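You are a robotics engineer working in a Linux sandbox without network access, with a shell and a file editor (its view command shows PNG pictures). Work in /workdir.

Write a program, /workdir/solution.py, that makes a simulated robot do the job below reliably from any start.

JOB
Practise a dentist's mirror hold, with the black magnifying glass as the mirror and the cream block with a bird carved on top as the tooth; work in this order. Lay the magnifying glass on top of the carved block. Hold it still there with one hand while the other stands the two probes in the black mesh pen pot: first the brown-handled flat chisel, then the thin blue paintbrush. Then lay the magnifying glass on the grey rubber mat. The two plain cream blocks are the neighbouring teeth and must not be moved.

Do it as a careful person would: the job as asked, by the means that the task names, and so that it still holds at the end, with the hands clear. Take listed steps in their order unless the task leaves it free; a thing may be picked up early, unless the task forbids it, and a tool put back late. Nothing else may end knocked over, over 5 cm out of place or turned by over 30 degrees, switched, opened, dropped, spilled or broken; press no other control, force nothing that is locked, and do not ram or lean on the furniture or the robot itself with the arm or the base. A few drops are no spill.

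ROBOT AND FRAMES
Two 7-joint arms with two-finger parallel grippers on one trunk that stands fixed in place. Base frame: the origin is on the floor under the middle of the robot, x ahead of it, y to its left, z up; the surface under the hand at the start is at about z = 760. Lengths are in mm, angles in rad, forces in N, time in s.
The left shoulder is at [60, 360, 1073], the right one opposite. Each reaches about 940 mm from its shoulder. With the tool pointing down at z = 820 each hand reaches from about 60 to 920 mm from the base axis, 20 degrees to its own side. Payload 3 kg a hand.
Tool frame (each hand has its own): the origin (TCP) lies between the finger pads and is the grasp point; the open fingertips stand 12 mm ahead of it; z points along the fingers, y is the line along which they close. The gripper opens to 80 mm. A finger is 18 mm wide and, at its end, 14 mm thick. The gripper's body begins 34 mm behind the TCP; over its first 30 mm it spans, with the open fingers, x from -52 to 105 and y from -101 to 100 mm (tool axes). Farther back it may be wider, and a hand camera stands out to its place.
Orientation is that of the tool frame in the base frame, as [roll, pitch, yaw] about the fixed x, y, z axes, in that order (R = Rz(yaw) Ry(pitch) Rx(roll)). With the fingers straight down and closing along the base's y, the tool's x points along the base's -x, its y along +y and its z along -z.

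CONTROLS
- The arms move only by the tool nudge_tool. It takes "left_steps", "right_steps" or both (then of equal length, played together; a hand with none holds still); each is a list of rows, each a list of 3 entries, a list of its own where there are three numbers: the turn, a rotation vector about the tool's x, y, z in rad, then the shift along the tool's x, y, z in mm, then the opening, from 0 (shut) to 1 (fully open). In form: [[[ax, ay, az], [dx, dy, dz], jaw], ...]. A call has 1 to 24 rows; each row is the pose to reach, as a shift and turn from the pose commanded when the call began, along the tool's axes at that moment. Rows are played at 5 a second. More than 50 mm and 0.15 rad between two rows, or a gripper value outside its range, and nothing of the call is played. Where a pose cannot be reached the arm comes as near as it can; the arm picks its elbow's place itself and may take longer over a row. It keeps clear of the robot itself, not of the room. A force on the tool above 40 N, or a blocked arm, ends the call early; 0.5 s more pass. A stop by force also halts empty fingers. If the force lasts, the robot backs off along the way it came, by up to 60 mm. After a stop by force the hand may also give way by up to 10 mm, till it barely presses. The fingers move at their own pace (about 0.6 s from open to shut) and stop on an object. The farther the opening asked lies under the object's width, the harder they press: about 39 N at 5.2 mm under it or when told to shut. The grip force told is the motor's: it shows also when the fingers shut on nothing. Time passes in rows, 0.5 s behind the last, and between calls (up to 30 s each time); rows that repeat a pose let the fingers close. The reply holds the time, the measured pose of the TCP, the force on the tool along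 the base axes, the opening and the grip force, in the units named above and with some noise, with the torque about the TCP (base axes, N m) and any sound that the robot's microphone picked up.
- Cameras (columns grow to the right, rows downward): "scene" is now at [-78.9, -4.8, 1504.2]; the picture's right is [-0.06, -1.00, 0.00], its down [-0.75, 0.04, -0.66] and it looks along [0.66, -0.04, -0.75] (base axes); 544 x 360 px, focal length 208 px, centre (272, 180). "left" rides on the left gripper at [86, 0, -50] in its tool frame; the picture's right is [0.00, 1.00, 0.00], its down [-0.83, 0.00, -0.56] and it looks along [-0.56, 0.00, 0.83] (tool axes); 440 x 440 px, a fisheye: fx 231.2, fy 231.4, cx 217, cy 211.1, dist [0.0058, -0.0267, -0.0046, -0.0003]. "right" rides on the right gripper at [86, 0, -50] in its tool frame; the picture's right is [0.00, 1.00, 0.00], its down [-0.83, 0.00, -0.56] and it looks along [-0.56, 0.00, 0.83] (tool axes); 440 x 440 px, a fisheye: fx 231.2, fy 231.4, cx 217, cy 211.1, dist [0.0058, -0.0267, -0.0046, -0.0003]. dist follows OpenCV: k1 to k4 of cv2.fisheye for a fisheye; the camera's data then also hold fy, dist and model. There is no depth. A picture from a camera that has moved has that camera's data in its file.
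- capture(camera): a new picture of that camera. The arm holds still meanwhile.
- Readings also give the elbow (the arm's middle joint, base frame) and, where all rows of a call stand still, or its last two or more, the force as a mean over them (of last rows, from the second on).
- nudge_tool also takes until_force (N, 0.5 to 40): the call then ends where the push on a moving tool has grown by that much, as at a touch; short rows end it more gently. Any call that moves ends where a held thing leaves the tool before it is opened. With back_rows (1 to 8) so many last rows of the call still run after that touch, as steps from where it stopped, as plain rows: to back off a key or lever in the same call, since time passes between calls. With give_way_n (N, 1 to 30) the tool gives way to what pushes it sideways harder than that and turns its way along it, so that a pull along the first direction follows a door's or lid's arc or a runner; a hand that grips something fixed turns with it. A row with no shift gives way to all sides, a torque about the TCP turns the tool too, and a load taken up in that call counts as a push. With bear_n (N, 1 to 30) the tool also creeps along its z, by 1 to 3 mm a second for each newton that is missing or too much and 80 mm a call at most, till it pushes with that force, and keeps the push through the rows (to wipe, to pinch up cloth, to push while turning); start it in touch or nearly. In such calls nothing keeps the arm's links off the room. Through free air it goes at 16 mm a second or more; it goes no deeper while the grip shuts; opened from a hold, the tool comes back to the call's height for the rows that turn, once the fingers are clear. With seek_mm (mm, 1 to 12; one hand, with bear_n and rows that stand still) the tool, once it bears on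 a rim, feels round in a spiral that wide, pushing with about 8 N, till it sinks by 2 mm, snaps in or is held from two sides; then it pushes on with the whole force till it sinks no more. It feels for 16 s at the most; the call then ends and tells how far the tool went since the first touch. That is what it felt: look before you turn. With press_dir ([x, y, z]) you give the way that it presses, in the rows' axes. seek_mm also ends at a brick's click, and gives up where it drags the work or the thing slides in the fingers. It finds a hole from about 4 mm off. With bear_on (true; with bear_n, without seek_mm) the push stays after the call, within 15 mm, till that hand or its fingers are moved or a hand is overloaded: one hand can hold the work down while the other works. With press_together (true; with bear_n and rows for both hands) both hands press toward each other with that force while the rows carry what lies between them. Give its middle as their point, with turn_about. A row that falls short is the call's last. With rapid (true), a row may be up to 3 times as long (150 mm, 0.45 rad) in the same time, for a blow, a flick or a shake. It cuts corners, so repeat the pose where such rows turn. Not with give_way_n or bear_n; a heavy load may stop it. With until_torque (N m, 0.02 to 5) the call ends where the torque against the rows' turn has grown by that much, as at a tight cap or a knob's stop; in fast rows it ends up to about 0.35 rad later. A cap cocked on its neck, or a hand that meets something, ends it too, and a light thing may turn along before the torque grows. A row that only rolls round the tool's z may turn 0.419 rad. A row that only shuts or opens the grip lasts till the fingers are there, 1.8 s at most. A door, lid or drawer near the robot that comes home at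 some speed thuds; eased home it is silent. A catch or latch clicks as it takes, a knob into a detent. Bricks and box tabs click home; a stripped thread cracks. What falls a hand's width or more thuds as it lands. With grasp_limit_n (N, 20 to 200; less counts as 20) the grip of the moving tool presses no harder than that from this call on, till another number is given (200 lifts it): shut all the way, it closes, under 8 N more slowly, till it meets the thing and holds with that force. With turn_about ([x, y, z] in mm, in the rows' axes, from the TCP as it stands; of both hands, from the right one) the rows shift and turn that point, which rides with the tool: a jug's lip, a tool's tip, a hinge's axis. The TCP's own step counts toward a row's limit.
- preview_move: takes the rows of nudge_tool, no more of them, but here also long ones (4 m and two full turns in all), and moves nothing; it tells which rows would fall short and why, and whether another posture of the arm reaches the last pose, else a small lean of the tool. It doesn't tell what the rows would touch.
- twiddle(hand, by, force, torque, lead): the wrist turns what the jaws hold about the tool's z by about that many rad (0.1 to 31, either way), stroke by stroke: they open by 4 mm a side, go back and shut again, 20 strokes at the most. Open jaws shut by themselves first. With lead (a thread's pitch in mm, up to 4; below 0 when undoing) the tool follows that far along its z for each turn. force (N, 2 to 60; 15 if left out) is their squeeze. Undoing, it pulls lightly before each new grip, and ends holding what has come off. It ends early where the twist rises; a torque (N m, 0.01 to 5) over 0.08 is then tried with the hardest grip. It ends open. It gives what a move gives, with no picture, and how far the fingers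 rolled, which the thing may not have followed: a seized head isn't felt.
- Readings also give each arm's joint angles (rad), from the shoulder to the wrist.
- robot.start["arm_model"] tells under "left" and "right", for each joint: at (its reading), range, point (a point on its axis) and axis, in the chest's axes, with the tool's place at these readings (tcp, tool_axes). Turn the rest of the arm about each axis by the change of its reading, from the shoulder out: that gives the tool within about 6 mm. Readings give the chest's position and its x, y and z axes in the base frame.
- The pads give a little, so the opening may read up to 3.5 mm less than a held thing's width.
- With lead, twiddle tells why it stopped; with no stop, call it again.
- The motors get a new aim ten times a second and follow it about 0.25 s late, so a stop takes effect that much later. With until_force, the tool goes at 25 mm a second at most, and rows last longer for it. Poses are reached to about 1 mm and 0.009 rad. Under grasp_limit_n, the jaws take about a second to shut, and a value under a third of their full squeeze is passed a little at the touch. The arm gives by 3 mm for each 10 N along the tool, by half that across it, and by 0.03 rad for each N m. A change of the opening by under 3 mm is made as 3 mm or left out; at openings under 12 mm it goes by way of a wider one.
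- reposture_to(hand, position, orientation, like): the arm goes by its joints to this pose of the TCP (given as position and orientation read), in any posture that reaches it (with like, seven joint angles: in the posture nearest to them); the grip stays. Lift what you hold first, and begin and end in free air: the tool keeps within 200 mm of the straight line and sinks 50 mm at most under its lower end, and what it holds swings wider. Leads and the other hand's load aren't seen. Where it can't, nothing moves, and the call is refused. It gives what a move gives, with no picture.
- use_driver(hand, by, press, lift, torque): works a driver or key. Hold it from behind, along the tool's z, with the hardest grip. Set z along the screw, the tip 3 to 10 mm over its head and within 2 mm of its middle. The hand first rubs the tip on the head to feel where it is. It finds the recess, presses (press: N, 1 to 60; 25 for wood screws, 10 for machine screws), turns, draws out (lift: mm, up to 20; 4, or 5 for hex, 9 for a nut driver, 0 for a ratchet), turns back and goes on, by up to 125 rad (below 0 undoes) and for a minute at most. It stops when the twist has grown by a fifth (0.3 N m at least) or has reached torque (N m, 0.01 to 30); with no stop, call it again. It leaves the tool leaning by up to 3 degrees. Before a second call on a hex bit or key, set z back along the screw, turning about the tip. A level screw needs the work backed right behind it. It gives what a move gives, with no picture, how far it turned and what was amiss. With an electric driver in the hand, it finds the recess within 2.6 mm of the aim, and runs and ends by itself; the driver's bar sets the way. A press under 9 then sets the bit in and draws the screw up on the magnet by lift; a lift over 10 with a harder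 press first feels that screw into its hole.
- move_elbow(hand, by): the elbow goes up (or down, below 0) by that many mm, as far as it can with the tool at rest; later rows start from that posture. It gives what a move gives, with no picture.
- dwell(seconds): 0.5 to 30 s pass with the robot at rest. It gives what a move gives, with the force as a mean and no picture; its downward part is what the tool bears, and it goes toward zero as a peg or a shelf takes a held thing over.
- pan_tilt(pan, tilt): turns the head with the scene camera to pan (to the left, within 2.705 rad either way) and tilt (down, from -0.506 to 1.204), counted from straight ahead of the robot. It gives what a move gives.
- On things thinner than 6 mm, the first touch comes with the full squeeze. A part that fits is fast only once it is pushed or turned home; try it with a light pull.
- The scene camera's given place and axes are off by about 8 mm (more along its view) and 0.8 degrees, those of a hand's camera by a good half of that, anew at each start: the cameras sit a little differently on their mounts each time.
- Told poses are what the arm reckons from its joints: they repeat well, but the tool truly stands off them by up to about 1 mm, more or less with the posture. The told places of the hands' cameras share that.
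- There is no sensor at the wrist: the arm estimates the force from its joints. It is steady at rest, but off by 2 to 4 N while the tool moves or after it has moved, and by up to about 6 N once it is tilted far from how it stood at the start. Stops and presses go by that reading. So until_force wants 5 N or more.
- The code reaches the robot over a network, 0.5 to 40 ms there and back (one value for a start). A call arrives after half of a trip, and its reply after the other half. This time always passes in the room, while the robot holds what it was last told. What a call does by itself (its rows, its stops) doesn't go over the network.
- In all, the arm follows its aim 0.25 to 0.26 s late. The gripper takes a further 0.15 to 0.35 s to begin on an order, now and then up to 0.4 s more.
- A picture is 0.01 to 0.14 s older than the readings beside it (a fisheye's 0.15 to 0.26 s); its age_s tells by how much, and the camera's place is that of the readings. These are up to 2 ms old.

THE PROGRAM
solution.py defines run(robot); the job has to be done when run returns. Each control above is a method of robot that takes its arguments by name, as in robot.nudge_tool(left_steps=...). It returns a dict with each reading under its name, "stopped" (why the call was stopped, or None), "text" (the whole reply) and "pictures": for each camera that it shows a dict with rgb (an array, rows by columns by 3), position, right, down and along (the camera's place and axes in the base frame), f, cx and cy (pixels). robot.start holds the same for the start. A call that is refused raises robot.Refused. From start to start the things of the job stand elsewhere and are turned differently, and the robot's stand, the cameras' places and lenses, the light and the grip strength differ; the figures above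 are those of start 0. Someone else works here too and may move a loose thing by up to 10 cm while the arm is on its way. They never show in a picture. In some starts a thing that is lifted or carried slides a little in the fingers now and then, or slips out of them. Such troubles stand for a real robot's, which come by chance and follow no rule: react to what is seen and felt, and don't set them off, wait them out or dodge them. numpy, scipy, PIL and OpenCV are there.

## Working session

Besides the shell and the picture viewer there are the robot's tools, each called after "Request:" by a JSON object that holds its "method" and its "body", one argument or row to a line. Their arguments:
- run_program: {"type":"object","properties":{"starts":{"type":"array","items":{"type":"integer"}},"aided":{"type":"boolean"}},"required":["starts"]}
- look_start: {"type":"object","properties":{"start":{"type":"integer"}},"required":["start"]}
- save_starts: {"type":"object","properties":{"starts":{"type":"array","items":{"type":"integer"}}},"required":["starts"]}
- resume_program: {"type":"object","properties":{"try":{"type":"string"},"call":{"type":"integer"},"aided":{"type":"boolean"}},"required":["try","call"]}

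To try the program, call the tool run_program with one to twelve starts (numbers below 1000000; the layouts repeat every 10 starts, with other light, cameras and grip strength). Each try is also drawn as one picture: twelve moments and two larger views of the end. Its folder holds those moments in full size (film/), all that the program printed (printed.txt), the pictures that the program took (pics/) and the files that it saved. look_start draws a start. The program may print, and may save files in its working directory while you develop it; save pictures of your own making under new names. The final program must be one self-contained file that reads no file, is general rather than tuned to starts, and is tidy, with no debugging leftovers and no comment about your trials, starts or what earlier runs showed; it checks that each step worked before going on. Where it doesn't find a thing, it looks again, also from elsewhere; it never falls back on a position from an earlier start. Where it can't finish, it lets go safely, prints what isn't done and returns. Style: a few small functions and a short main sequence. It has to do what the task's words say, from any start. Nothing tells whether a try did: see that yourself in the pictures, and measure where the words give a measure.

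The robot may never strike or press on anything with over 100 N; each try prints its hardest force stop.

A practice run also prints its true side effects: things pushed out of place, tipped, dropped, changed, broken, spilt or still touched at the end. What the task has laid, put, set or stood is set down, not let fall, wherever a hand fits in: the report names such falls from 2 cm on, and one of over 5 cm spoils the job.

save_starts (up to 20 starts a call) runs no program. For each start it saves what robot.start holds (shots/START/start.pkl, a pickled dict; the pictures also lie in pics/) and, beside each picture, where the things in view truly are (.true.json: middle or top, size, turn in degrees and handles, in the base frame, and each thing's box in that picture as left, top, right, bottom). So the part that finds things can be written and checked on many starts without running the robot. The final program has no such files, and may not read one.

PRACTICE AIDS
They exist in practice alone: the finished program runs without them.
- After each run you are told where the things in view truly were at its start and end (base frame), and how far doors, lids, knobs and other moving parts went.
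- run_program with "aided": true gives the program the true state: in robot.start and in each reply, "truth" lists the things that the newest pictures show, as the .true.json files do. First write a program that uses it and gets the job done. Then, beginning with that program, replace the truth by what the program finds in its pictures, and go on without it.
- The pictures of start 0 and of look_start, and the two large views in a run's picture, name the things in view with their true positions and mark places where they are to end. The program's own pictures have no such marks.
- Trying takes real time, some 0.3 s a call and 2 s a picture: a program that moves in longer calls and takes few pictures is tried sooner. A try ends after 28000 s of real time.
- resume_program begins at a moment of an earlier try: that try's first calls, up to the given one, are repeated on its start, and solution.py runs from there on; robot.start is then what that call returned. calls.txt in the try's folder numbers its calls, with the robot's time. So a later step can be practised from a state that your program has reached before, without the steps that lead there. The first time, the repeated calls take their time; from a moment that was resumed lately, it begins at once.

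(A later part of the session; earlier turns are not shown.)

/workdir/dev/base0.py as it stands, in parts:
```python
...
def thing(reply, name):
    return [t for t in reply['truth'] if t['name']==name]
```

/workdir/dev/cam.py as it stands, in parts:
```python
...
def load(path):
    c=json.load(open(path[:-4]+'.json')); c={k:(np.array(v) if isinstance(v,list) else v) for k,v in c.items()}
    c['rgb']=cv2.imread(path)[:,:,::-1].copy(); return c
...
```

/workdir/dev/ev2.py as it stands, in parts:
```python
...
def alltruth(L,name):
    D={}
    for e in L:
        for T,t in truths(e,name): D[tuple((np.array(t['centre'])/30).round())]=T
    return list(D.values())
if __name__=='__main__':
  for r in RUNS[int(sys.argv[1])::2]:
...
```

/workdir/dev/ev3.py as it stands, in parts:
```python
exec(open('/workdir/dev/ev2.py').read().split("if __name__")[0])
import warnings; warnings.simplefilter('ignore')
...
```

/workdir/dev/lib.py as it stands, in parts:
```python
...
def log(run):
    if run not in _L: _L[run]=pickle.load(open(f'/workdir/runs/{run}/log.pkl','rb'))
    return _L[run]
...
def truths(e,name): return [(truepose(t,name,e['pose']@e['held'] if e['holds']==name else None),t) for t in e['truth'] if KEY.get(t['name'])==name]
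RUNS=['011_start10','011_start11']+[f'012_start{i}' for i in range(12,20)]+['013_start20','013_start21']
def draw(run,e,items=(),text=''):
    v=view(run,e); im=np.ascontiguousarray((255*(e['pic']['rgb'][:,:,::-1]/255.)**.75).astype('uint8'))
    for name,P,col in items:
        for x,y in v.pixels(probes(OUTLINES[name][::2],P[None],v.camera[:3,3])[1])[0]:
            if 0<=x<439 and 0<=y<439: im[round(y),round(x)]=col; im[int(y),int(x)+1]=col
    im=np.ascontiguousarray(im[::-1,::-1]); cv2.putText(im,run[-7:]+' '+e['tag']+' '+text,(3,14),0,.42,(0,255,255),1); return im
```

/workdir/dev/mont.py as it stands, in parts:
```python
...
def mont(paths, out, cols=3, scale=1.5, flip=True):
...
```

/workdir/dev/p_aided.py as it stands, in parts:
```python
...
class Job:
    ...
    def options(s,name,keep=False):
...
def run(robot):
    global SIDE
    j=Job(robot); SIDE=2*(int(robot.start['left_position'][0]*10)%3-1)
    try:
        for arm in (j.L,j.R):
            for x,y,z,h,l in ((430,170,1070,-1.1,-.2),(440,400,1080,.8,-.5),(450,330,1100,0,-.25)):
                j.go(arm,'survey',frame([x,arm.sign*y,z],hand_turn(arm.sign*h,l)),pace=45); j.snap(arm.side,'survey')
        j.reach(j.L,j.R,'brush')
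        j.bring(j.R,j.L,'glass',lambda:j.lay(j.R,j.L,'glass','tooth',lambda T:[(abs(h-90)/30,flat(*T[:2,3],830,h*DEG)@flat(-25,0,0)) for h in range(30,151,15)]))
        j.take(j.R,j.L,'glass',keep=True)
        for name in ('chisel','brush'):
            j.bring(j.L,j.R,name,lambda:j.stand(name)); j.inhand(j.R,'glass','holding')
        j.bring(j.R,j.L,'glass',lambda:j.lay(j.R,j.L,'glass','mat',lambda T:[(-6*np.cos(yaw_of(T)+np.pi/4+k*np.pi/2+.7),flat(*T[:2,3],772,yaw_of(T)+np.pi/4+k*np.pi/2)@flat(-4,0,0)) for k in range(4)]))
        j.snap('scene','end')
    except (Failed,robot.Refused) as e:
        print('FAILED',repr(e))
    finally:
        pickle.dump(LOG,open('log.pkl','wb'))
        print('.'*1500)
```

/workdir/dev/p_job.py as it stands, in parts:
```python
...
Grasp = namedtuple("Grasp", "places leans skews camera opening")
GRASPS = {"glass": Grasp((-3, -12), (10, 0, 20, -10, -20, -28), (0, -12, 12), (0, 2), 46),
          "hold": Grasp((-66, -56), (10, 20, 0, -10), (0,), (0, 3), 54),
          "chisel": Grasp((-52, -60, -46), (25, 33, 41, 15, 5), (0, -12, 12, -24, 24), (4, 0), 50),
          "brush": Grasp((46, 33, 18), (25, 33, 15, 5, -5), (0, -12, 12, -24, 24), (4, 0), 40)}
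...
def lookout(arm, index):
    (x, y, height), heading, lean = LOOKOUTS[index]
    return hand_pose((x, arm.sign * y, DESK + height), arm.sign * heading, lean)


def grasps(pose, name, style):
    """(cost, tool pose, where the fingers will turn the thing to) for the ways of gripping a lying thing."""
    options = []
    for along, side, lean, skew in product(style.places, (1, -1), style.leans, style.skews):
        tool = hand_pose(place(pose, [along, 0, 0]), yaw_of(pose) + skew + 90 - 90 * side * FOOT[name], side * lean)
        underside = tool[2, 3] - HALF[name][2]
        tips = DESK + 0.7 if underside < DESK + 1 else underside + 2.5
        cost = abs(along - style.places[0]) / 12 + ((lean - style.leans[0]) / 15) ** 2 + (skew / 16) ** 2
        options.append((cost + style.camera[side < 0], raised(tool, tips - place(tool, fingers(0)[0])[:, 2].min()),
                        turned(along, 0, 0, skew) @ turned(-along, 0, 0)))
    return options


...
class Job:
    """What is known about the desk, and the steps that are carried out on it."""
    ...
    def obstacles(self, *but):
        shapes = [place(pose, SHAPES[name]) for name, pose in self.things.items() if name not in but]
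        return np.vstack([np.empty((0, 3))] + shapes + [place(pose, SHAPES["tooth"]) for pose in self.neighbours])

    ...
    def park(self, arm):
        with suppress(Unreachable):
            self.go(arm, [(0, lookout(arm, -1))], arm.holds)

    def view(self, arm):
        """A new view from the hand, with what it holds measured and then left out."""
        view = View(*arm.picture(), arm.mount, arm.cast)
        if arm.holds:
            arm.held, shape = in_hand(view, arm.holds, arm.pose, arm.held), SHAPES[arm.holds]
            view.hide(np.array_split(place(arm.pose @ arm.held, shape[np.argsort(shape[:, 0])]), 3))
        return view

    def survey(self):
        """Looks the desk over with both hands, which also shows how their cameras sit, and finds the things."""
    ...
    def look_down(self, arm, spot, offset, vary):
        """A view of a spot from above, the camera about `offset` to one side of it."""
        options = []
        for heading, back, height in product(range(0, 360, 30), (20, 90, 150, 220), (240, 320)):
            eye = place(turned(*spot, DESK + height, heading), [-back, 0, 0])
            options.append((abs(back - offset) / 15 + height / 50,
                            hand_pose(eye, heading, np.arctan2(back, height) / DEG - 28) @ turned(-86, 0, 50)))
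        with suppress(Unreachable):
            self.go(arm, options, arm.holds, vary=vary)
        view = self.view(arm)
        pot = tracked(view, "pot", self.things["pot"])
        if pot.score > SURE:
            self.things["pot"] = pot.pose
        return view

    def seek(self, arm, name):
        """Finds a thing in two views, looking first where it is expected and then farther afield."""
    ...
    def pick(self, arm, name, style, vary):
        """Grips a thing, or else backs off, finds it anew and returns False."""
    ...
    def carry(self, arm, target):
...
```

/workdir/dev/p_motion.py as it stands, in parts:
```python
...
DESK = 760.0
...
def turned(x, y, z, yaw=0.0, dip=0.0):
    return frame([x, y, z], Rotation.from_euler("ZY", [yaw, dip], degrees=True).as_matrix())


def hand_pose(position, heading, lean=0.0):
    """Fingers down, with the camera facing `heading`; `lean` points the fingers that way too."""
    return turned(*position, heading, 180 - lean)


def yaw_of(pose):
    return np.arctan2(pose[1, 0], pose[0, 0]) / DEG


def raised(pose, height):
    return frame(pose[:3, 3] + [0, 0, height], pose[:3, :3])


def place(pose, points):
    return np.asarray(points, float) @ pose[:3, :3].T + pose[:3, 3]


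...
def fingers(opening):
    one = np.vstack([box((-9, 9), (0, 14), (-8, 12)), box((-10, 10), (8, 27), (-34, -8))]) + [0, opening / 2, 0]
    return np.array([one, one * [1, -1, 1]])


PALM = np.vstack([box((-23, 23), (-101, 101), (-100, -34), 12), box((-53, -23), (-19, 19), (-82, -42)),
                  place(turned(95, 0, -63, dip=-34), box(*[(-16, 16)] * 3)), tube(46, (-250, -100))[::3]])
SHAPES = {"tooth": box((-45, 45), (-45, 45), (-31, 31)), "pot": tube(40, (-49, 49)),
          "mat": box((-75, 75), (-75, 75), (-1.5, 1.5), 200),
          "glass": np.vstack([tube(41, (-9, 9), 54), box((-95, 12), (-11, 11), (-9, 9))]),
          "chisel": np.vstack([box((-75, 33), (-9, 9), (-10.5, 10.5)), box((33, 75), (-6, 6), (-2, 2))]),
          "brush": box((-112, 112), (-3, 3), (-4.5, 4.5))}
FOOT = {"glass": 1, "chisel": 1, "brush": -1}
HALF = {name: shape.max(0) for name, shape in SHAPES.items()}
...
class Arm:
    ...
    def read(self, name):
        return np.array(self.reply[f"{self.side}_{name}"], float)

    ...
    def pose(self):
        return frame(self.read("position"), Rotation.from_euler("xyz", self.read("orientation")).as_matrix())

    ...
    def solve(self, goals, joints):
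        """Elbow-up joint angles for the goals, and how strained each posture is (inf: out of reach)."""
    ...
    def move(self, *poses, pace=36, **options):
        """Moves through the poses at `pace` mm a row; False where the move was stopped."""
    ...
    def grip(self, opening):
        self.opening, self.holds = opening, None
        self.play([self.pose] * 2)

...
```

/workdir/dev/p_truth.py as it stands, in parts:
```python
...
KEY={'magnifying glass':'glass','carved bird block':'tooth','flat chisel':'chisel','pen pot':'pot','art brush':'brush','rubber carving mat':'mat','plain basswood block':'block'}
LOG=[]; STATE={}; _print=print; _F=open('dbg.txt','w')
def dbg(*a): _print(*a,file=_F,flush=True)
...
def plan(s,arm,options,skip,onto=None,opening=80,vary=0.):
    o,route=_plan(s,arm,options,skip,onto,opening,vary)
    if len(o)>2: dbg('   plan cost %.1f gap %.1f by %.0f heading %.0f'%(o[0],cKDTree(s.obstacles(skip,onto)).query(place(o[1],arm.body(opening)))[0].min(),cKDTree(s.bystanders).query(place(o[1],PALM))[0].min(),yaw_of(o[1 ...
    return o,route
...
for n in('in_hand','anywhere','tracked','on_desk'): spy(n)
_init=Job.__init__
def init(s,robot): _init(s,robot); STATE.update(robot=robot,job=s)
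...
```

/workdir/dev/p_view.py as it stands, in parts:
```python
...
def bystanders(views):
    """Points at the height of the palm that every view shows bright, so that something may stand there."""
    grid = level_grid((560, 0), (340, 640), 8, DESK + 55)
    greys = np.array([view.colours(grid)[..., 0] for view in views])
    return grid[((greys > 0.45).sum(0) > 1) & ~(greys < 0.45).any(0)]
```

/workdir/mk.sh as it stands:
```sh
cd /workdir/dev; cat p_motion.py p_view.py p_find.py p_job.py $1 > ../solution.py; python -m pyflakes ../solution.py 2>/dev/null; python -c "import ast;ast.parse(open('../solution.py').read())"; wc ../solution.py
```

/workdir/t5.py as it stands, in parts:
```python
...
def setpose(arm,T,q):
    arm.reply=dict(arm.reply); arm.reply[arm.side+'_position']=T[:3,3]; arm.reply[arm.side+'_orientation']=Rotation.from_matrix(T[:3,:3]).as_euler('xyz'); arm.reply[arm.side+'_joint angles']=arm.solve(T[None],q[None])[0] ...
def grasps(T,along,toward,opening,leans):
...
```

View /workdir/v/a.png

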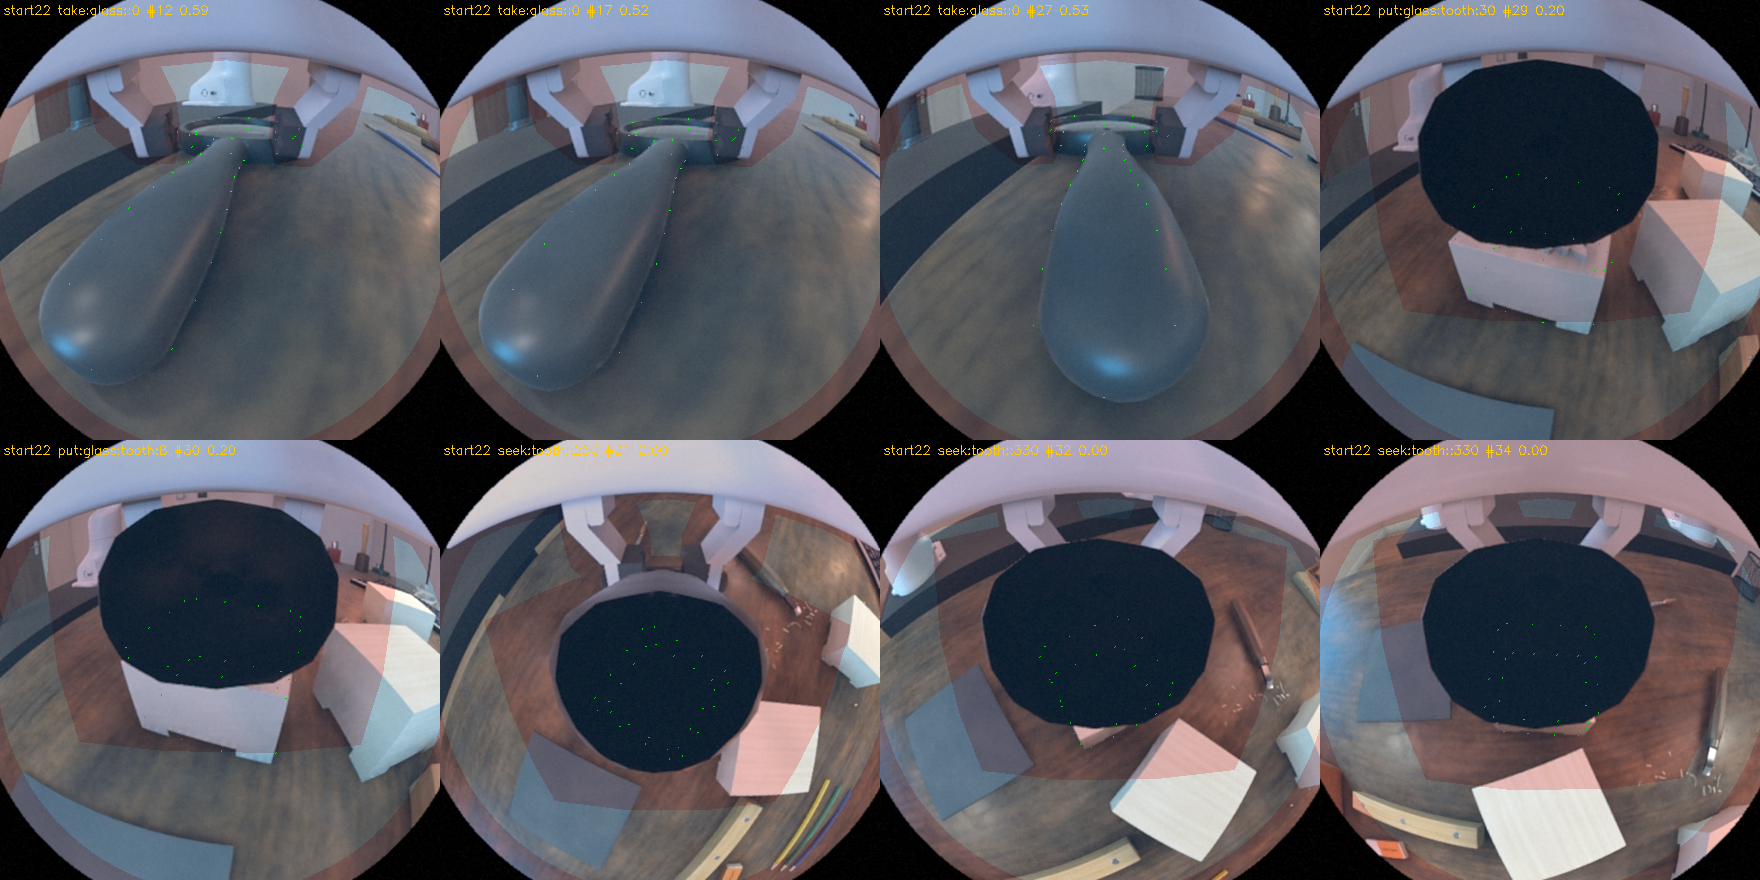

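```bash
cd /workdir; python - <<'E'
p='dev/p_job.py'; s=open(p).read()
s=s.replace('''    options = []
    for along, side, lean, skew in product(style.places, (1, -1), style.leans, style.skews):
        tool = hand_pose(place(pose, [along, 0, 0]), yaw_of(pose) + skew + 90 - 90 * side * FOOT[name], side * lean)
        underside = tool[2, 3] - HALF[name][2]
        tips = DESK + 0.7 if underside < DESK + 1 else underside + 2.5
        cost = abs(along - style.places[0]) / 12 + ((lean - style.leans[0]) / 15) ** 2 + (skew / 16) ** 2
        options.append((cost + style.camera[side < 0], raised(tool, tips - place(tool, fingers(0)[0])[:, 2].min()),
                        turned(along, 0, 0, skew) @ turned(-along, 0, 0)))
    return options
''','''    options, thing, hand = [], cKDTree(place(pose, SHAPES[name])), np.vstack([PALM, *fingers(style.opening)])
    for along, side, lean, skew in product(style.places, (1, -1), style.leans, style.skews):
        tool = hand_pose(place(pose, [along, 0, 0]), yaw_of(pose) + skew + 90 - 90 * side * FOOT[name], side * lean)
        underside = tool[2, 3] - HALF[name][2]
        tips = DESK + 0.7 if underside < DESK + 1 else underside + 2.5
        tool = raised(tool, tips - place(tool, fingers(0)[0])[:, 2].min())
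        cost = abs(along - style.places[0]) / 12 + ((lean - style.leans[0]) / 15) ** 2 + (skew / 16) ** 2
        if thing.query(place(tool, hand), distance_upper_bound=9)[0].min() > 8:
            options.append((cost + style.camera[side < 0], tool, turned(along, 0, 0, skew) @ turned(-along, 0, 0)))
    return options
''')
open(p,'w').write(s)
E
cat > /tmp/a.py <<'E'
exec(open('/workdir/dev/lib.py').read())
for n,st,z in(('glass','glass',769),('glass','glass',830),('glass','hold',830),('chisel','chisel',770.5),('brush','brush',764.5)):
    G=GRASPS[st]; P=turned(400,0,z); o=grasps(P,n,G); print(st,len(o),len(G.places)*2*len(G.leans)*len(G.skews))
    if st=='glass' and z<800: print(sorted((round(c,1),round(t[0,3]-400),round(np.degrees(np.arcsin(t[0,2]))),round(yaw_of(t))) for c,t,_ in o)[:22])
ims=[]
for r,i in(('014_start23',19),('014_start23',47),('014_start24',24),('014_start24',33)):
    e=log(r)[i]; v=view(r,e,True); im=draw(r,e); m=np.isnan(v.colour[...,0])[::-1,::-1]; im[m]=im[m]*[.8,.8,1]; ims.append(im)
mont(ims,'v/a.png',4,1,flip=False)
E
python /tmp/a.py
```

```text
glass 41 72
[(0.0, -3, 10, 180), (0.4, -3, 0, 180), (0.4, -3, 20, 180), (0.8, -12, 10, 180), (1.2, -12, 0, 180), (1.2, -12, 20, 180), (1.3, -12, 10, -168), (1.3, -12, 10, 168), (1.8, -12, 0, -168), (1.8, -12, 0, 168), (1.8, -12, 20, -168), (1.8, -12, 20, 168), (1.8, -3, -10, 180), (2.0, -3, 10, 0), (2.4, -3, 0, 0), (2.4, -3, 20, 0), (2.5, -12, -10, 180), (2.8, -12, 10, 0), (3.1, -12, -10, -168), (3.1, -12, -10, 168), (3.2, -12, 0, 0), (3.2, -12, 20, 0)]
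glass 41 72
hold 16 16
chisel 150 150
brush 147 150
```

View /workdir/v/a.png

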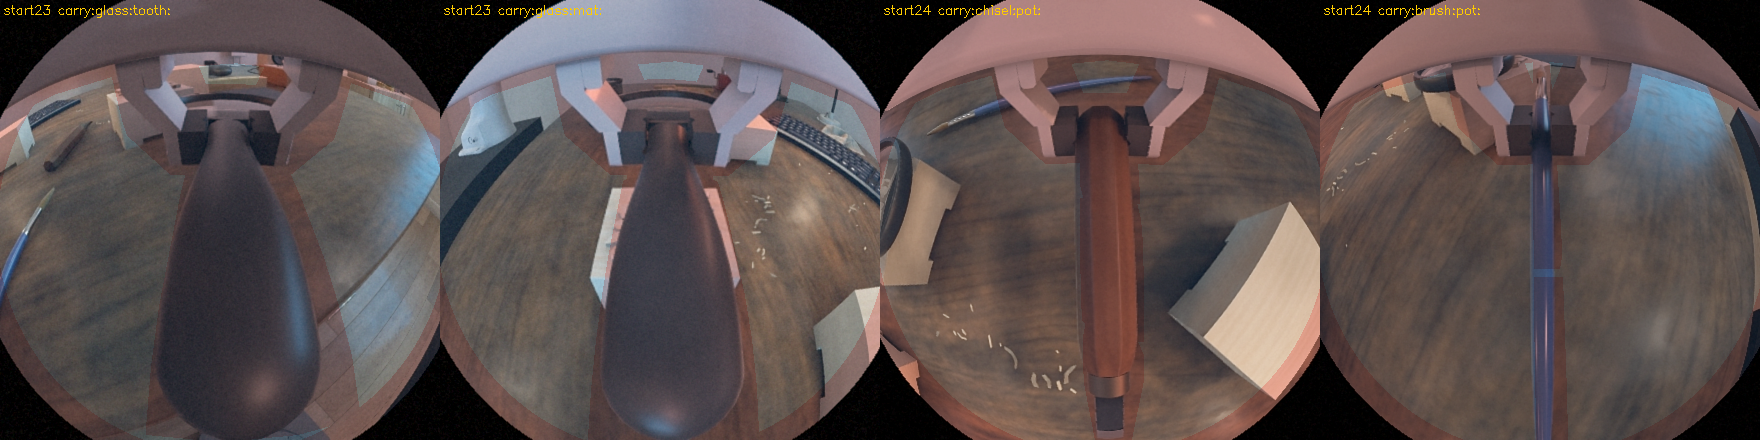

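```bash
cd /workdir; python - <<'E'
p='dev/p_job.py'; s=open(p).read()
s=s.replace('Grasp((-3, -12), (10, 0, 20, -10, -20, -28)','Grasp((-3, -12), (10, 0, -10, -20, -28)')
s=s.replace('''        """A view of a spot from above, the camera about `offset` to one side of it."""
        options = []
        for heading, back, height in product(range(0, 360, 30), (20, 90, 150, 220), (240, 320)):
            eye = place(turned(*spot, DESK + height, heading), [-back, 0, 0])
''','''        """A view of a spot from above and about `offset` behind it, past whatever the hand holds."""
        options, sides = [], (-0.6, 0.6) if arm.holds else (0,)
        for heading, back, side, height in product(range(0, 360, 30), (20, 90, 150, 220), sides, (240, 320)):
            eye = place(turned(*spot, DESK + height, heading), [-back, side * height, 0])
''')
open(p,'w').write(s)
p='dev/p_truth.py'; s=open(p).read()
s=s.replace("_init=Job.__init__","""_refine=refine
def refine(*a,**k):
    r=_refine(*a,**k); n=sys._getframe(1).f_code.co_name
    if n in('put','take'): dbg('   check',n,a[1],'%.2f'%r.score,'#%d'%(len(LOG)-1),'off %.0f'%np.linalg.norm((r.pose-a[2])[:2,3]))
    return r
_init=Job.__init__""")
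open(p,'w').write(s)
E
cat > dev/p_force.py <<'E'
_put=Job.put; DONE=set()
def put(s,arm,target,vary):
    if (arm.holds,target) not in DONE:
        DONE.add((arm.holds,target)); return False
    return _put(s,arm,target,vary)
Job.put=put
E
sh mk.sh "p_truth.py p_force.py"
```

```text
  909  5611 46760 ../solution.py
```

Request:
{"method": "run_program", "body": {
  "starts": [22,26,27],
  "aided": true
}}

```text
start 22: the program ran to its end; ended at 287 s after 236 calls; force stops 0; side effects: none; picture: runs/015_start22/film.png
truly, at the start (base frame, mm): magnifying glass middle [324.0, -206.0, 769.0], turned 103.0 degrees; carved bird block middle [568.0, -98.0, 791.0], turned 87.0 degrees; flat chisel middle [609.0, 121.0, 771.0], turned -25.0 degrees; pen pot middle [321.0, 378.0, 809.0], turned -92.0 degrees; art brush middle [449.0, 8.0, 765.0], turned 108.0 degrees; rubber carving mat middle [538.0, -284.0, 761.0], turned -82.0 degrees; plain basswood block middle [780.0, 100.0, 791.0], turned -90.0 degrees; plain basswood block middle [696.0, -92.0, 791.0], turned 23.0 degrees; amplifier power switch middle [729.0, -389.0, 823.0], turned to -22.0 degrees (shut -22.0, open 22.0); source knob middle [732.0, -439.0, 822.0], turned to 0.0 degrees (shut 0.0, open 70.0); volume knob middle [735.0, -495.0, 822.0], turned to 0.0 degrees (shut 0.0, open 270.0); sanding block middle [615.0, 435.0, 775.0], turned -10.0 degrees; amplifier middle [750.0, -450.0, 787.0], turned -90.0 degrees; speaker plug middle [777.0, -503.0, 826.0], turned -90.0 degrees; eraser middle [780.0, -280.0, 766.0], turned -70.0 degrees
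truly, at the end (base frame, mm): magnifying glass middle [531.0, -279.0, 772.0], turned -38.0 degrees; carved bird block middle [568.0, -98.0, 791.0], turned 87.0 degrees; flat chisel middle [318.0, 378.0, 828.0], turned 33.0 degrees; pen pot middle [322.0, 378.0, 809.0], turned -92.0 degrees; art brush middle [304.0, 352.0, 859.0], turned -144.0 degrees; rubber carving mat middle [538.0, -284.0, 761.0], turned -82.0 degrees; plain basswood block middle [780.0, 100.0, 791.0], turned -90.0 degrees; plain basswood block middle [696.0, -92.0, 791.0], turned 23.0 degrees; sanding block middle [615.0, 435.0, 775.0], turned -10.0 degrees; source knob middle [732.0, -439.0, 822.0], turned to 0.0 degrees (shut 0.0, open 70.0); volume knob middle [735.0, -495.0, 822.0], turned to 0.0 degrees (shut 0.0, open 270.0); wide gouge middle [590.0, 605.0, 776.0], turned -88.0 degrees; narrow gouge middle [632.0, 605.0, 776.0], turned -92.0 degrees; amplifier middle [750.0, -450.0, 787.0], turned -90.0 degrees; speaker plug middle [777.0, -503.0, 826.0], turned -90.0 degrees; tool tray middle [635.0, 605.0, 771.0], turned -90.0 degrees
truly, parts that move: amplifier power switch turns from -22 (shut) to 22 (open) degrees: -22 at the start, -22 to -22 on the way, -22 at the end; source knob turns from 0 (shut) to 70 (open) degrees: 0 at the start, 0 to 0 on the way, 0 at the end; volume knob turns from 0 (shut) to 270 (open) degrees: 0 at the start, 0 to 0 on the way, 0 at the end; space bar slides from 0 (shut) to 3 (open) mm: -0 at the start, -0 to -0 on the way, -0 at the end; alt key slides from 0 (shut) to 3 (open) mm: -0 at the start, -0 to -0 on the way, -0 at the end; function key slides from 0 (shut) to 3 (open) mm: -0 at the start, -0 to -0 on the way, -0 at the end; control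 key slides from 0 (shut) to 3 (open) mm: -0 at the start, -0 to -0 on the way, -0 at the end; top desk drawer unit drawer slides from 0 (shut) to 455 (open) mm: 0 at the start, 0 to 0 on the way, 0 at the end
The job is done.

start 26: the program ran to its end; ended at 273 s after 226 calls; force stops 0; side effects: magnifier was dropped, not set down; magnifying glass was let fall 8 cm into its place; picture: runs/015_start26/film.png
truly, at the start (base frame, mm): magnifying glass middle [274.0, -140.0, 769.0], turned 123.0 degrees; carved bird block middle [465.0, -59.0, 791.0], turned -145.0 degrees; flat chisel middle [509.0, 71.0, 771.0], turned -25.0 degrees; pen pot middle [359.0, 316.0, 809.0], turned 73.0 degrees; art brush middle [362.0, 131.0, 765.0], turned -80.0 degrees; rubber carving mat middle [530.0, -285.0, 761.0], turned -87.0 degrees; plain basswood block middle [680.0, 50.0, 791.0], turned -90.0 degrees; plain basswood block middle [639.0, -133.0, 791.0], turned 49.0 degrees; sanding block middle [515.0, 385.0, 775.0], turned -10.0 degrees; amplifier power switch middle [629.0, -439.0, 823.0], turned to -22.0 degrees (shut -22.0, open 22.0); eraser middle [680.0, -330.0, 766.0], turned -70.0 degrees; source knob middle [632.0, -489.0, 822.0], turned to 0.0 degrees (shut 0.0, open 70.0); pencil middle [736.0, -220.0, 764.0], turned -87.0 degrees; control key middle [715.0, 362.0, 776.0], slid to -0.0 (shut 0.0, open 3.0); function key middle [727.0, 342.0, 776.0], slid to -0.0 (shut 0.0, open 3.0); pencil middle [765.0, -220.0, 764.0], turned -92.0 degrees
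truly, at the end (base frame, mm): magnifying glass middle [513.0, -151.0, 771.0], turned 54.0 degrees; carved bird block middle [464.0, -58.0, 791.0], turned -144.0 degrees; flat chisel middle [341.0, 321.0, 836.0], turned -18.0 degrees; pen pot middle [358.0, 316.0, 809.0], turned 73.0 degrees; art brush middle [333.0, 301.0, 857.0], turned -159.0 degrees; rubber carving mat middle [530.0, -285.0, 761.0], turned -87.0 degrees; plain basswood block middle [680.0, 50.0, 791.0], turned -90.0 degrees; plain basswood block middle [641.0, -134.0, 791.0], turned 52.0 degrees; sanding block middle [515.0, 385.0, 775.0], turned -10.0 degrees; source knob middle [632.0, -489.0, 822.0], turned to 0.0 degrees (shut 0.0, open 70.0); wide gouge middle [490.0, 555.0, 776.0], turned -88.0 degrees; volume knob middle [635.0, -545.0, 822.0], turned to 0.0 degrees (shut 0.0, open 270.0); narrow gouge middle [532.0, 555.0, 776.0], turned -92.0 degrees; amplifier middle [650.0, -500.0, 787.0], turned -90.0 degrees; tool tray middle [535.0, 555.0, 771.0], turned -90.0 degrees; speaker plug middle [677.0, -552.0, 826.0], turned -90.0 degrees
truly, parts that move: amplifier power switch turns from -22 (shut) to 22 (open) degrees: -22 at the start, -22 to -22 on the way, -22 at the end; source knob turns from 0 (shut) to 70 (open) degrees: 0 at the start, 0 to 0 on the way, 0 at the end; control key slides from 0 (shut) to 3 (open) mm: -0 at the start, -0 to -0 on the way, -0 at the end; function key slides from 0 (shut) to 3 (open) mm: -0 at the start, -0 to -0 on the way, -0 at the end; volume knob turns from 0 (shut) to 270 (open) degrees: 0 at the start, 0 to 0 on the way, 0 at the end; space bar slides from 0 (shut) to 3 (open) mm: -0 at the start, -0 to -0 on the way, -0 at the end; alt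 key slides from 0 (shut) to 3 (open) mm: -0 at the start, -0 to -0 on the way, -0 at the end; letter b key slides from 0 (shut) to 3 (open) mm: -0 at the start, -0 to -0 on the way, -0 at the end
Stopped, as the right hand finds no clear pose within its reach. Not done: lay the magnifying glass on the mat

start 27: the program ran to its end; ended at 286 s after 236 calls; force stops 0; side effects: none; picture: runs/015_start27/film.png
truly, at the start (base frame, mm): magnifying glass middle [350.0, -445.0, 769.0], turned -72.0 degrees; carved bird block middle [526.0, -181.0, 791.0], turned -171.0 degrees; flat chisel middle [559.0, 71.0, 771.0], turned -25.0 degrees; pen pot middle [411.0, 263.0, 809.0], turned 100.0 degrees; art brush middle [383.0, 23.0, 765.0], turned -53.0 degrees; rubber carving mat middle [585.0, -321.0, 761.0], turned -178.0 degrees; plain basswood block middle [730.0, 50.0, 791.0], turned -90.0 degrees; plain basswood block middle [693.0, -122.0, 791.0], turned 112.0 degrees; amplifier power switch middle [679.0, -439.0, 823.0], turned to -22.0 degrees (shut -22.0, open 22.0); sanding block middle [565.0, 385.0, 775.0], turned -10.0 degrees; source knob middle [682.0, -489.0, 822.0], turned to 0.0 degrees (shut 0.0, open 70.0)
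truly, at the end (base frame, mm): magnifying glass middle [574.0, -328.0, 772.0], turned 46.0 degrees; carved bird block middle [526.0, -181.0, 791.0], turned -171.0 degrees; flat chisel middle [415.0, 264.0, 827.0], turned -172.0 degrees; pen pot middle [411.0, 263.0, 809.0], turned 100.0 degrees; art brush middle [384.0, 248.0, 859.0], turned -176.0 degrees; rubber carving mat middle [585.0, -321.0, 761.0], turned -178.0 degrees; plain basswood block middle [730.0, 50.0, 791.0], turned -90.0 degrees; plain basswood block middle [693.0, -122.0, 791.0], turned 112.0 degrees; sanding block middle [565.0, 385.0, 775.0], turned -10.0 degrees; source knob middle [682.0, -489.0, 822.0], turned to 0.0 degrees (shut 0.0, open 70.0); wide gouge middle [540.0, 555.0, 776.0], turned -88.0 degrees; narrow gouge middle [582.0, 555.0, 776.0], turned -92.0 degrees; volume knob middle [685.0, -545.0, 822.0], turned to 0.0 degrees (shut 0.0, open 270.0); tool tray middle [585.0, 555.0, 771.0], turned -90.0 degrees; amplifier middle [700.0, -500.0, 787.0], turned -90.0 degrees; speaker plug middle [727.0, -552.0, 826.0], turned -90.0 degrees
truly, parts that move: amplifier power switch turns from -22 (shut) to 22 (open) degrees: -22 at the start, -22 to -22 on the way, -22 at the end; source knob turns from 0 (shut) to 70 (open) degrees: 0 at the start, 0 to 0 on the way, 0 at the end; alt key slides from 0 (shut) to 3 (open) mm: -0 at the start, -0 to -0 on the way, -0 at the end; space bar slides from 0 (shut) to 3 (open) mm: -0 at the start, -0 to -0 on the way, -0 at the end; function key slides from 0 (shut) to 3 (open) mm: -0 at the start, -0 to -0 on the way, -0 at the end; control key slides from 0 (shut) to 3 (open) mm: -0 at the start, -0 to -0 on the way, -0 at the end; letter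 c key slides from 0 (shut) to 3 (open) mm: -0 at the start, -0 to -0 on the way, -0 at the end; letter v key slides from 0 (shut) to 3 (open) mm: -0 at the start, -0 to -0 on the way, -0 at the end
The job is done.
```

```bash
cd /workdir; grep -v "survey" runs/015_start26/dbg.txt | cut -c1-150; for k in 22 27; do echo == $k; grep "anywhere \(tooth\|pot\|mat\)\|check put\|!!\|False\|DROP" runs/015_start$k/dbg.txt | cut -c1-150; done
```

```text
   anywhere pot 0.58 [359. 316. 809.] err [0. 0. 0.] yaw -73
seek left pot [] None t 58.5 w 79.9 #11 [359. 316. 809.] err [0. 0. 0.] yaw -73
   plan cost 0.6 gap 20.6 by 38 heading -92
   plan cost 1.0 gap 32.6 by 38 heading 144
   plan cost 0.0 gap 56.2 by 58 heading 121
   plan cost 0.0 gap 56.2 by 58 heading 121
   tracked glass 0.61 [ 276. -141.  769.] err [ 2. -1.  0.] yaw -1
   tracked glass 0.59 [ 275. -141.  769.] err [ 1. -1.  0.] yaw 0
   check take glass 0.62 #14 off 1
take right glass [] True t 75.1 w 16.8 #14 [ 275. -141.  769.] err [ 1. -1.  0.] yaw 0
   anywhere tooth 0.55 [466. -59. 791.] err [ 1. -0.  0.] yaw -0
seek right tooth [] None t 87.3 w 16.5 #17 [466. -59. 791.] err [ 1. -0.  0.] yaw -0
   plan cost 0.6 gap 50.0 by 50 heading 75
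   check put tooth 0.26 #18 off 9
   check put tooth 0.13 #19 off 8
   touch 9.2 above
put right glass ['tooth'] True t 102.7 w 79.5 #19 [460. -85. 832.] 
   anywhere glass 0.96 [460. -87. 832.] err [ 0. -3.  3.] yaw 0
seek right glass [] None t 110.2 w 79.5 #21 [460. -87. 832.] err [ 0. -3.  3.] yaw 0
   plan cost 0.0 gap 64.5 by 65 heading 75
   tracked glass 0.46 [458. -92. 832.] err [-2. -8.  3.] yaw 0
   tracked glass 0.50 [458. -93. 832.] err [-2. -9.  3.] yaw 0
   check take glass 0.36 #24 off 0
take right glass [] True t 122.9 w 24.1 #24 [458. -93. 832.] err [-2. -9.  3.] yaw 0
   plan cost 1.0 gap 32.5 by 38 heading 144
   tracked chisel 0.65 [508.  71. 770.] err [-1.  0. -0.] yaw -0
   tracked chisel 0.58 [509.  71. 770.] err [-0.  0. -0.] yaw 0
   check take chisel 0.43 #27 off 1
take left chisel [] True t 140.2 w 20.5 #27 [509.  71. 770.] err [-0.  0. -0.] yaw 0
   slid chisel #28 [ 3.8 -1.1  0.1] 4.1 err [ 1. -1. -0.] yaw -0
   anywhere pot 0.50 [357. 315. 809.] err [-2. -1.  0.] yaw -70
seek left pot [] None t 151.4 w 20.5 #30 [357. 315. 809.] err [-2. -1.  0.] yaw -70
   plan cost 1.5 gap 20.6 by 98 heading 162
   check put pot 0.00 #31 off 0
   check put pot 0.19 #32 off 15
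   DROPPED the chisel slipped from the fingers 162.6 [354. 317. 966.]
   anywhere chisel 0.89 [344. 321. 838.] err [3. 0. 2.] yaw 1
seek left chisel [] None t 175.0 w 79.5 #34 [344. 321. 838.] err [3. 0. 2.] yaw 1
   plan cost 0.0 gap 43.1 by 51 heading -80
   tracked brush 0.80 [363. 132. 764.] err [ 1.  1. -0.] yaw 0
   tracked brush 0.79 [363. 130. 764.] err [ 1. -1. -0.] yaw 0
   check take brush 0.69 #37 off 2
take left brush [] True t 189.3 w 7.3 #37 [363. 130. 764.] err [ 1. -1. -0.] yaw 0
   anywhere pot 0.61 [358. 314. 809.] err [-0. -2.  0.] yaw -71
seek left pot [] None t 199.2 w 6.9 #40 [358. 314. 809.] err [-0. -2.  0.] yaw -71
   plan cost 1.5 gap 10.1 by 84 heading -179
   check put pot 0.00 #41 off 0
   check put pot 0.23 #42 off 5
   check put pot 0.30 #43 off 10
   touch 10.2 above
put left brush ['pot'] True t 222.2 w 79.9 #43 [353. 294. 878.] 
   anywhere brush 0.98 [336. 302. 855.] err [ 3.  1. -2.] yaw 0
seek left brush [] None t 231.2 w 79.9 #45 [336. 302. 855.] err [ 3.  1. -2.] yaw 0
   plan cost 0.0 gap 54.2 by 54 heading 75
   tracked glass 0.44 [459. -89. 832.] err [ -2. -10.   3.] yaw -1
   tracked glass 0.46 [459. -85. 832.] err [-2. -6.  3.] yaw -1
   check take glass 0.52 #48 off 5
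take right glass [] True t 249.4 w 16.5 #48 [459. -85. 832.] err [-2. -6.  3.] yaw -1
   DROPPED the glass slipped from the fingers 250.9 [459. -88. 898.]
   anywhere glass 0.82 [ 511. -155.  769.] err [-2. -4. -2.] yaw -1
seek right glass [] None t 259.8 w 79.9 #50 [ 511. -155.  769.] err [-2. -4. -2.] yaw -1
neighbours [[639.0, -135.0], [640.0, -136.0], [639.0, -135.0], [639.0, -135.0], [682.0, 50.0], [641.0, -135.0], [639.0, -135.0], [680.0, 49.0], [683.0
== 22
   anywhere tooth 0.73 [ 566. -100.  791.] err [-2. -2.  0.] yaw 0
   check put tooth 0.35 #16 off 1
   check put tooth 0.25 #17 off 4
   anywhere pot 0.89 [321. 377. 809.] err [-0. -1.  0.] yaw 100
   check put pot 0.47 #29 off 2
   check put pot 0.47 #30 off 2
   check put pot 0.58 #31 off 2
   anywhere pot 0.72 [321. 378. 809.] err [-1. -0.  0.] yaw 92
   check put pot 0.40 #40 off 4
   check put pot 0.39 #41 off 4
   check put pot 0.36 #42 off 6
   anywhere mat 1.01 [ 538. -285.  762.] err [-0. -1.  0.] yaw -0
   check put mat 0.67 #51 off 2
   check put mat 0.68 #52 off 3
== 27
   anywhere tooth 0.80 [ 523. -182.  791.] err [-3. -1.  0.] yaw -0
   check put tooth 0.33 #16 off 2
   check put tooth 0.32 #17 off 1
   anywhere pot 0.80 [410. 261. 809.] err [-1. -2.  0.] yaw -99
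   check put pot 0.05 #29 off 11
   check put pot 0.29 #30 off 3
   check put pot 0.41 #31 off 14
   anywhere pot 0.80 [409. 261. 809.] err [-2. -2.  0.] yaw -104
   check put pot 0.00 #40 off 0
   check put pot 0.34 #41 off 3
   check put pot 0.43 #42 off 3
   anywhere mat 0.96 [ 582. -320.  762.] err [-3.  1.  0.] yaw -0
   check put mat 0.71 #51 off 2
   check put mat 0.71 #52 off 2
```

View /workdir/runs/015_start26/film.png

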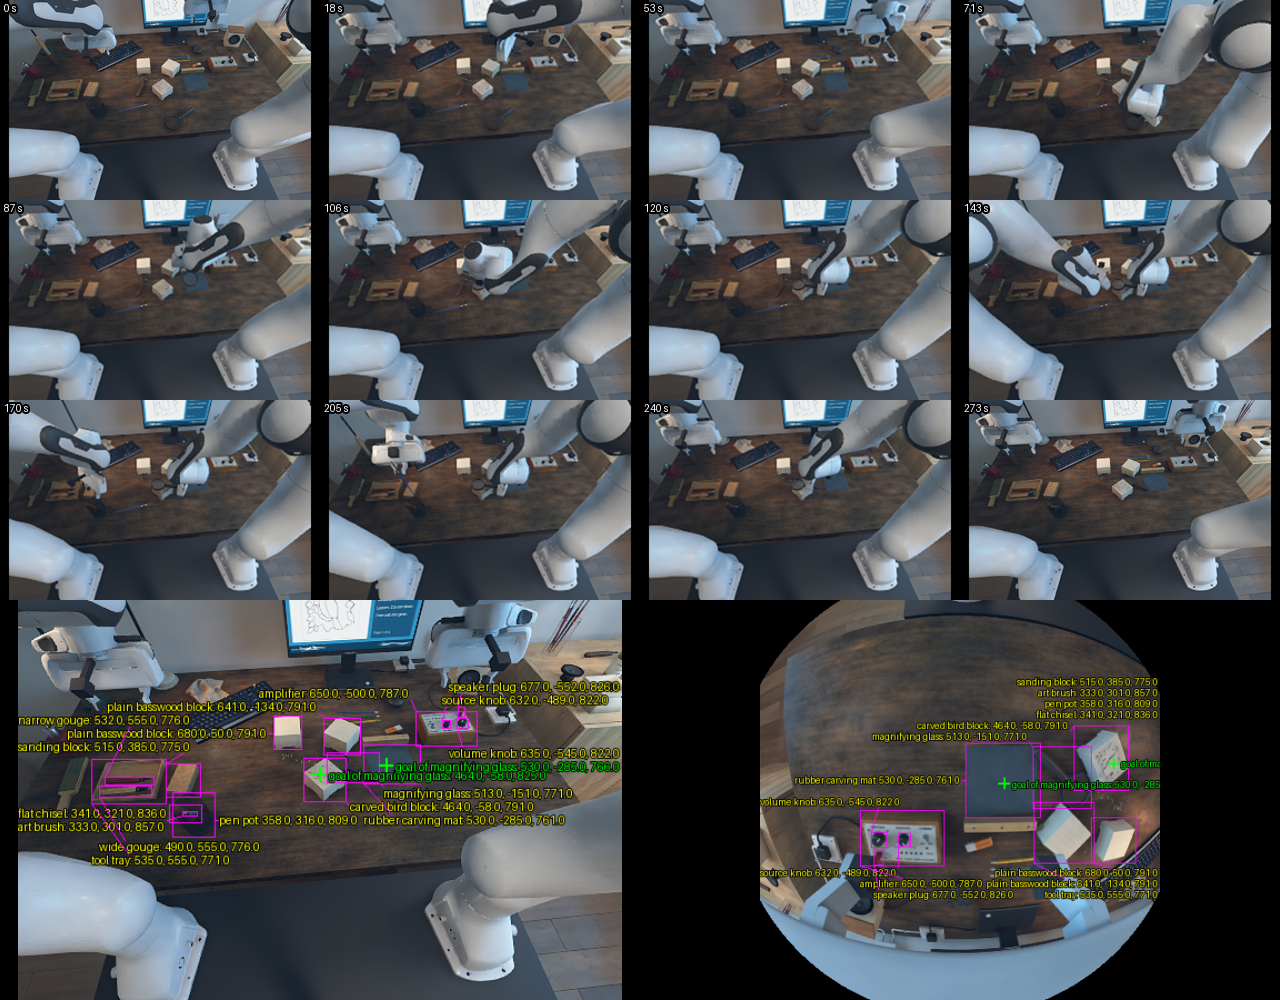

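```bash
cd /workdir; ls shots | head -30; cat > dev/fake.py <<'E'
exec(open('/workdir/dev/ev2.py').read().split("if __name__")[0])
import warnings; warnings.simplefilter('ignore')
class Fake:
    def __init__(s,start): s.start=start
    def preview_move(s,**k): return dict(text='ok')
def setarm(arm,pose):
    seeds=np.array([[-arm.sign*np.arctan2(*(pose[:2,3]-arm.points[0,:2])[::-1]),.3,0,2.5,0,.9,r] for r in(-2.8,-.8,1.2)])
    j,c=arm.solve(np.repeat(pose[None],3,0),seeds); arm.reply.update({arm.side+'_position':pose[:3,3],arm.side+'_orientation':Rotation.from_matrix(pose[:3,:3]).as_euler('xyz'),arm.side+'_joint angles':j[c.argmin()]})
def make(r):
    k=int(r.split('start')[1])%10; j=Job(Fake(pickle.load(open(f'/workdir/shots/{k}/start.pkl','rb')))); L=log(r); E=[e for e in L if e['tag'].startswith('survey')]
    j.things={n:alltruth(E,n)[0] for n in SHAPES}
    for n in('pot','tooth','mat'): j.things[n]=turned(*j.things[n][:3,3],yaw_of(j.things[n]))
    j.neighbours=[turned(*T[:3,3],yaw_of(T)) for T in alltruth(E,'block')]; j.bystanders=bystanders([view(r,e) for e in E])
    for a in(j.left,j.right): setarm(a,lookout(a,-1))
    return j
def free(j,n,P,gap):
    O=j.obstacles(n,'mat'); O=O[O[:,2]<790]; S=place(P,SHAPES[n])
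    inside=any((np.abs(place(np.linalg.inv(B),S)[:,:2]).max(1)<45).any() for B in j.neighbours+[j.things['tooth']])
    return not inside and cKDTree(O).query(S)[0].min()>gap
E
cat > /tmp/a.py <<'E'
exec(open('/workdir/dev/fake.py').read())
G=GRASPS['glass']; sets={'neck':G,'long':G._replace(places=(-3,-12,-30,-48,-66,-82)),'wide':G._replace(places=(-3,-12,-30,-48,-66,-82),skews=(0,-15,15,-30,30),leans=(10,-5,-20,-35),opening=54),'ring':G._replace(places=(-12,-48,-82),skews=(0,-20,20,-40,40),leans=(10,-10,-30),opening=64)}
R={k:[] for k in sets}; rng=np.random.default_rng(0)
for r in RUNS[int(sys.argv[1]):10:2]:
    j=make(r); t=j.things['tooth'][:2,3]; n=0
    while n<10:
        a=rng.uniform(0,6.28); d=rng.uniform(60,130); P=turned(t[0]+d*np.cos(a),t[1]-25+d*np.sin(a),769,rng.normal(90,45))
        if not free(j,'glass',P,3): continue
        n+=1; j.things['glass']=P
        for k,g in sets.items():
            try: j.plan(j.right,grasps(P,'glass',g),'glass',onto='mat',opening=g.opening); R[k].append(1)
            except Unreachable: R[k].append(0)
print({k:np.mean(v) for k,v in R.items()})
E
python /tmp/a.py 0 & python /tmp/a.py 1; wait; python - <<'E'
exec(open('/workdir/dev/lib.py').read())
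r='015_start26'; L=log(r); mont([draw(r,L[i],[('glass',L[i]['things']['glass'],(0,255,0))][:i<49]) for i in (20,48,49,50)],'/workdir/v/a.png',4,1,flip=False)
print([(t['centre'],t['tilt'],t['foot_top_z']) for i in (20,48,50) for T,t in truths(L[i],'glass')])
E
```

```text
0
1
10
11
12
13
14
15
16
17
18
19
2
3
4
5
6
7
8
9
{'neck': np.float64(0.4), 'long': np.float64(0.7), 'wide': np.float64(0.74), 'ring': np.float64(0.76)}
{'neck': np.float64(0.42), 'long': np.float64(0.76), 'wide': np.float64(0.8), 'ring': np.float64(0.8)}
[([460.0, -84.0, 829.0], 1, [819.0, 840.0]), ([461.0, -79.0, 829.0], 1, [819.0, 840.0]), ([513.0, -151.0, 771.0], 1, [760.0, 781.0])]
```

View /workdir/v/a.png

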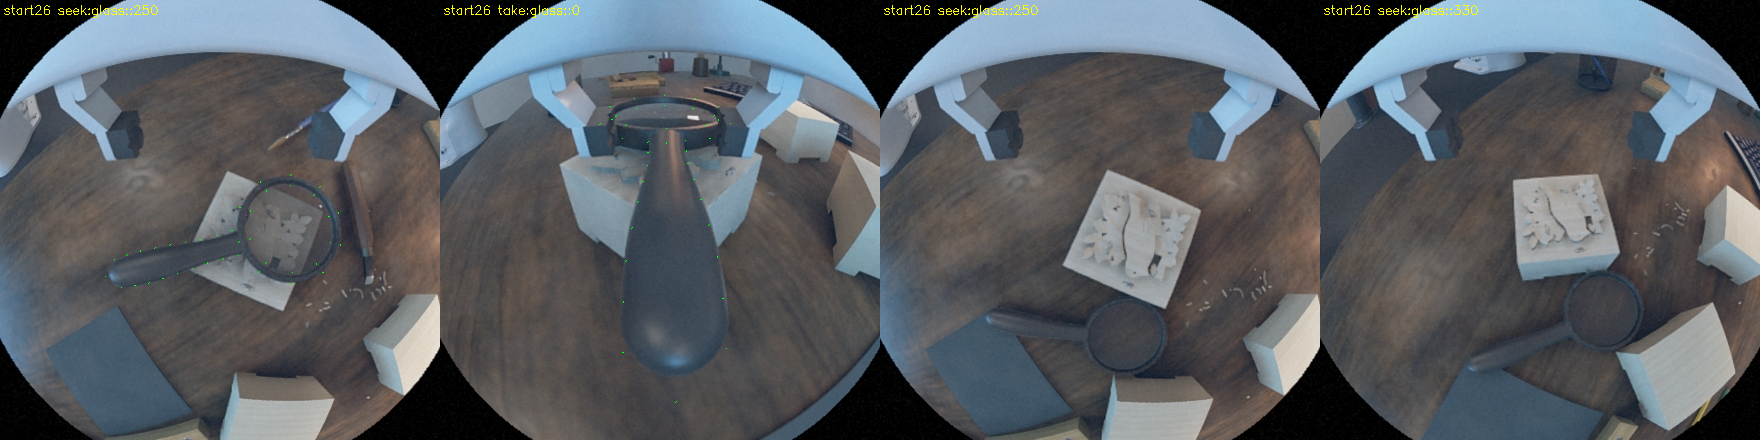

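```bash
cd /workdir; cat > dev/p_exp.py <<'E'
def tilt(n):
    t=[t for t in LOG[-1]['truth'] if KEY.get(t['name'])==n]; return [(x['tilt'],x['foot_top_z']) for x in t]
def _run(robot):
    j=Job(robot); j.survey()
    for arm,n,places in((j.right,'glass',(-82,-66,-45)),(j.left,'chisel',(20,)),(j.left,'brush',(-85,-45))):
        for p in places:
            st=GRASPS[n]._replace(places=(p,),opening=54)
            try:
                if not any(j.pick(arm,n,st,k) for k in range(3)): continue
                for h in (30,30,40):
                    arm.move(raised(arm.pose,h),pace=20); j.view(arm); dbg('EXP',n,p,h,tilt(n),arm.read('gripper_width'))
                j.carry(arm,None); j.seek(arm,n)
            except Failed as e: dbg('EXP failed',e); arm.grip(80); j.seek(arm,n)
        j.park(arm)
E
sh mk.sh "p_truth.py p_exp.py"
```

```text
  917  5650 47332 ../solution.py
```

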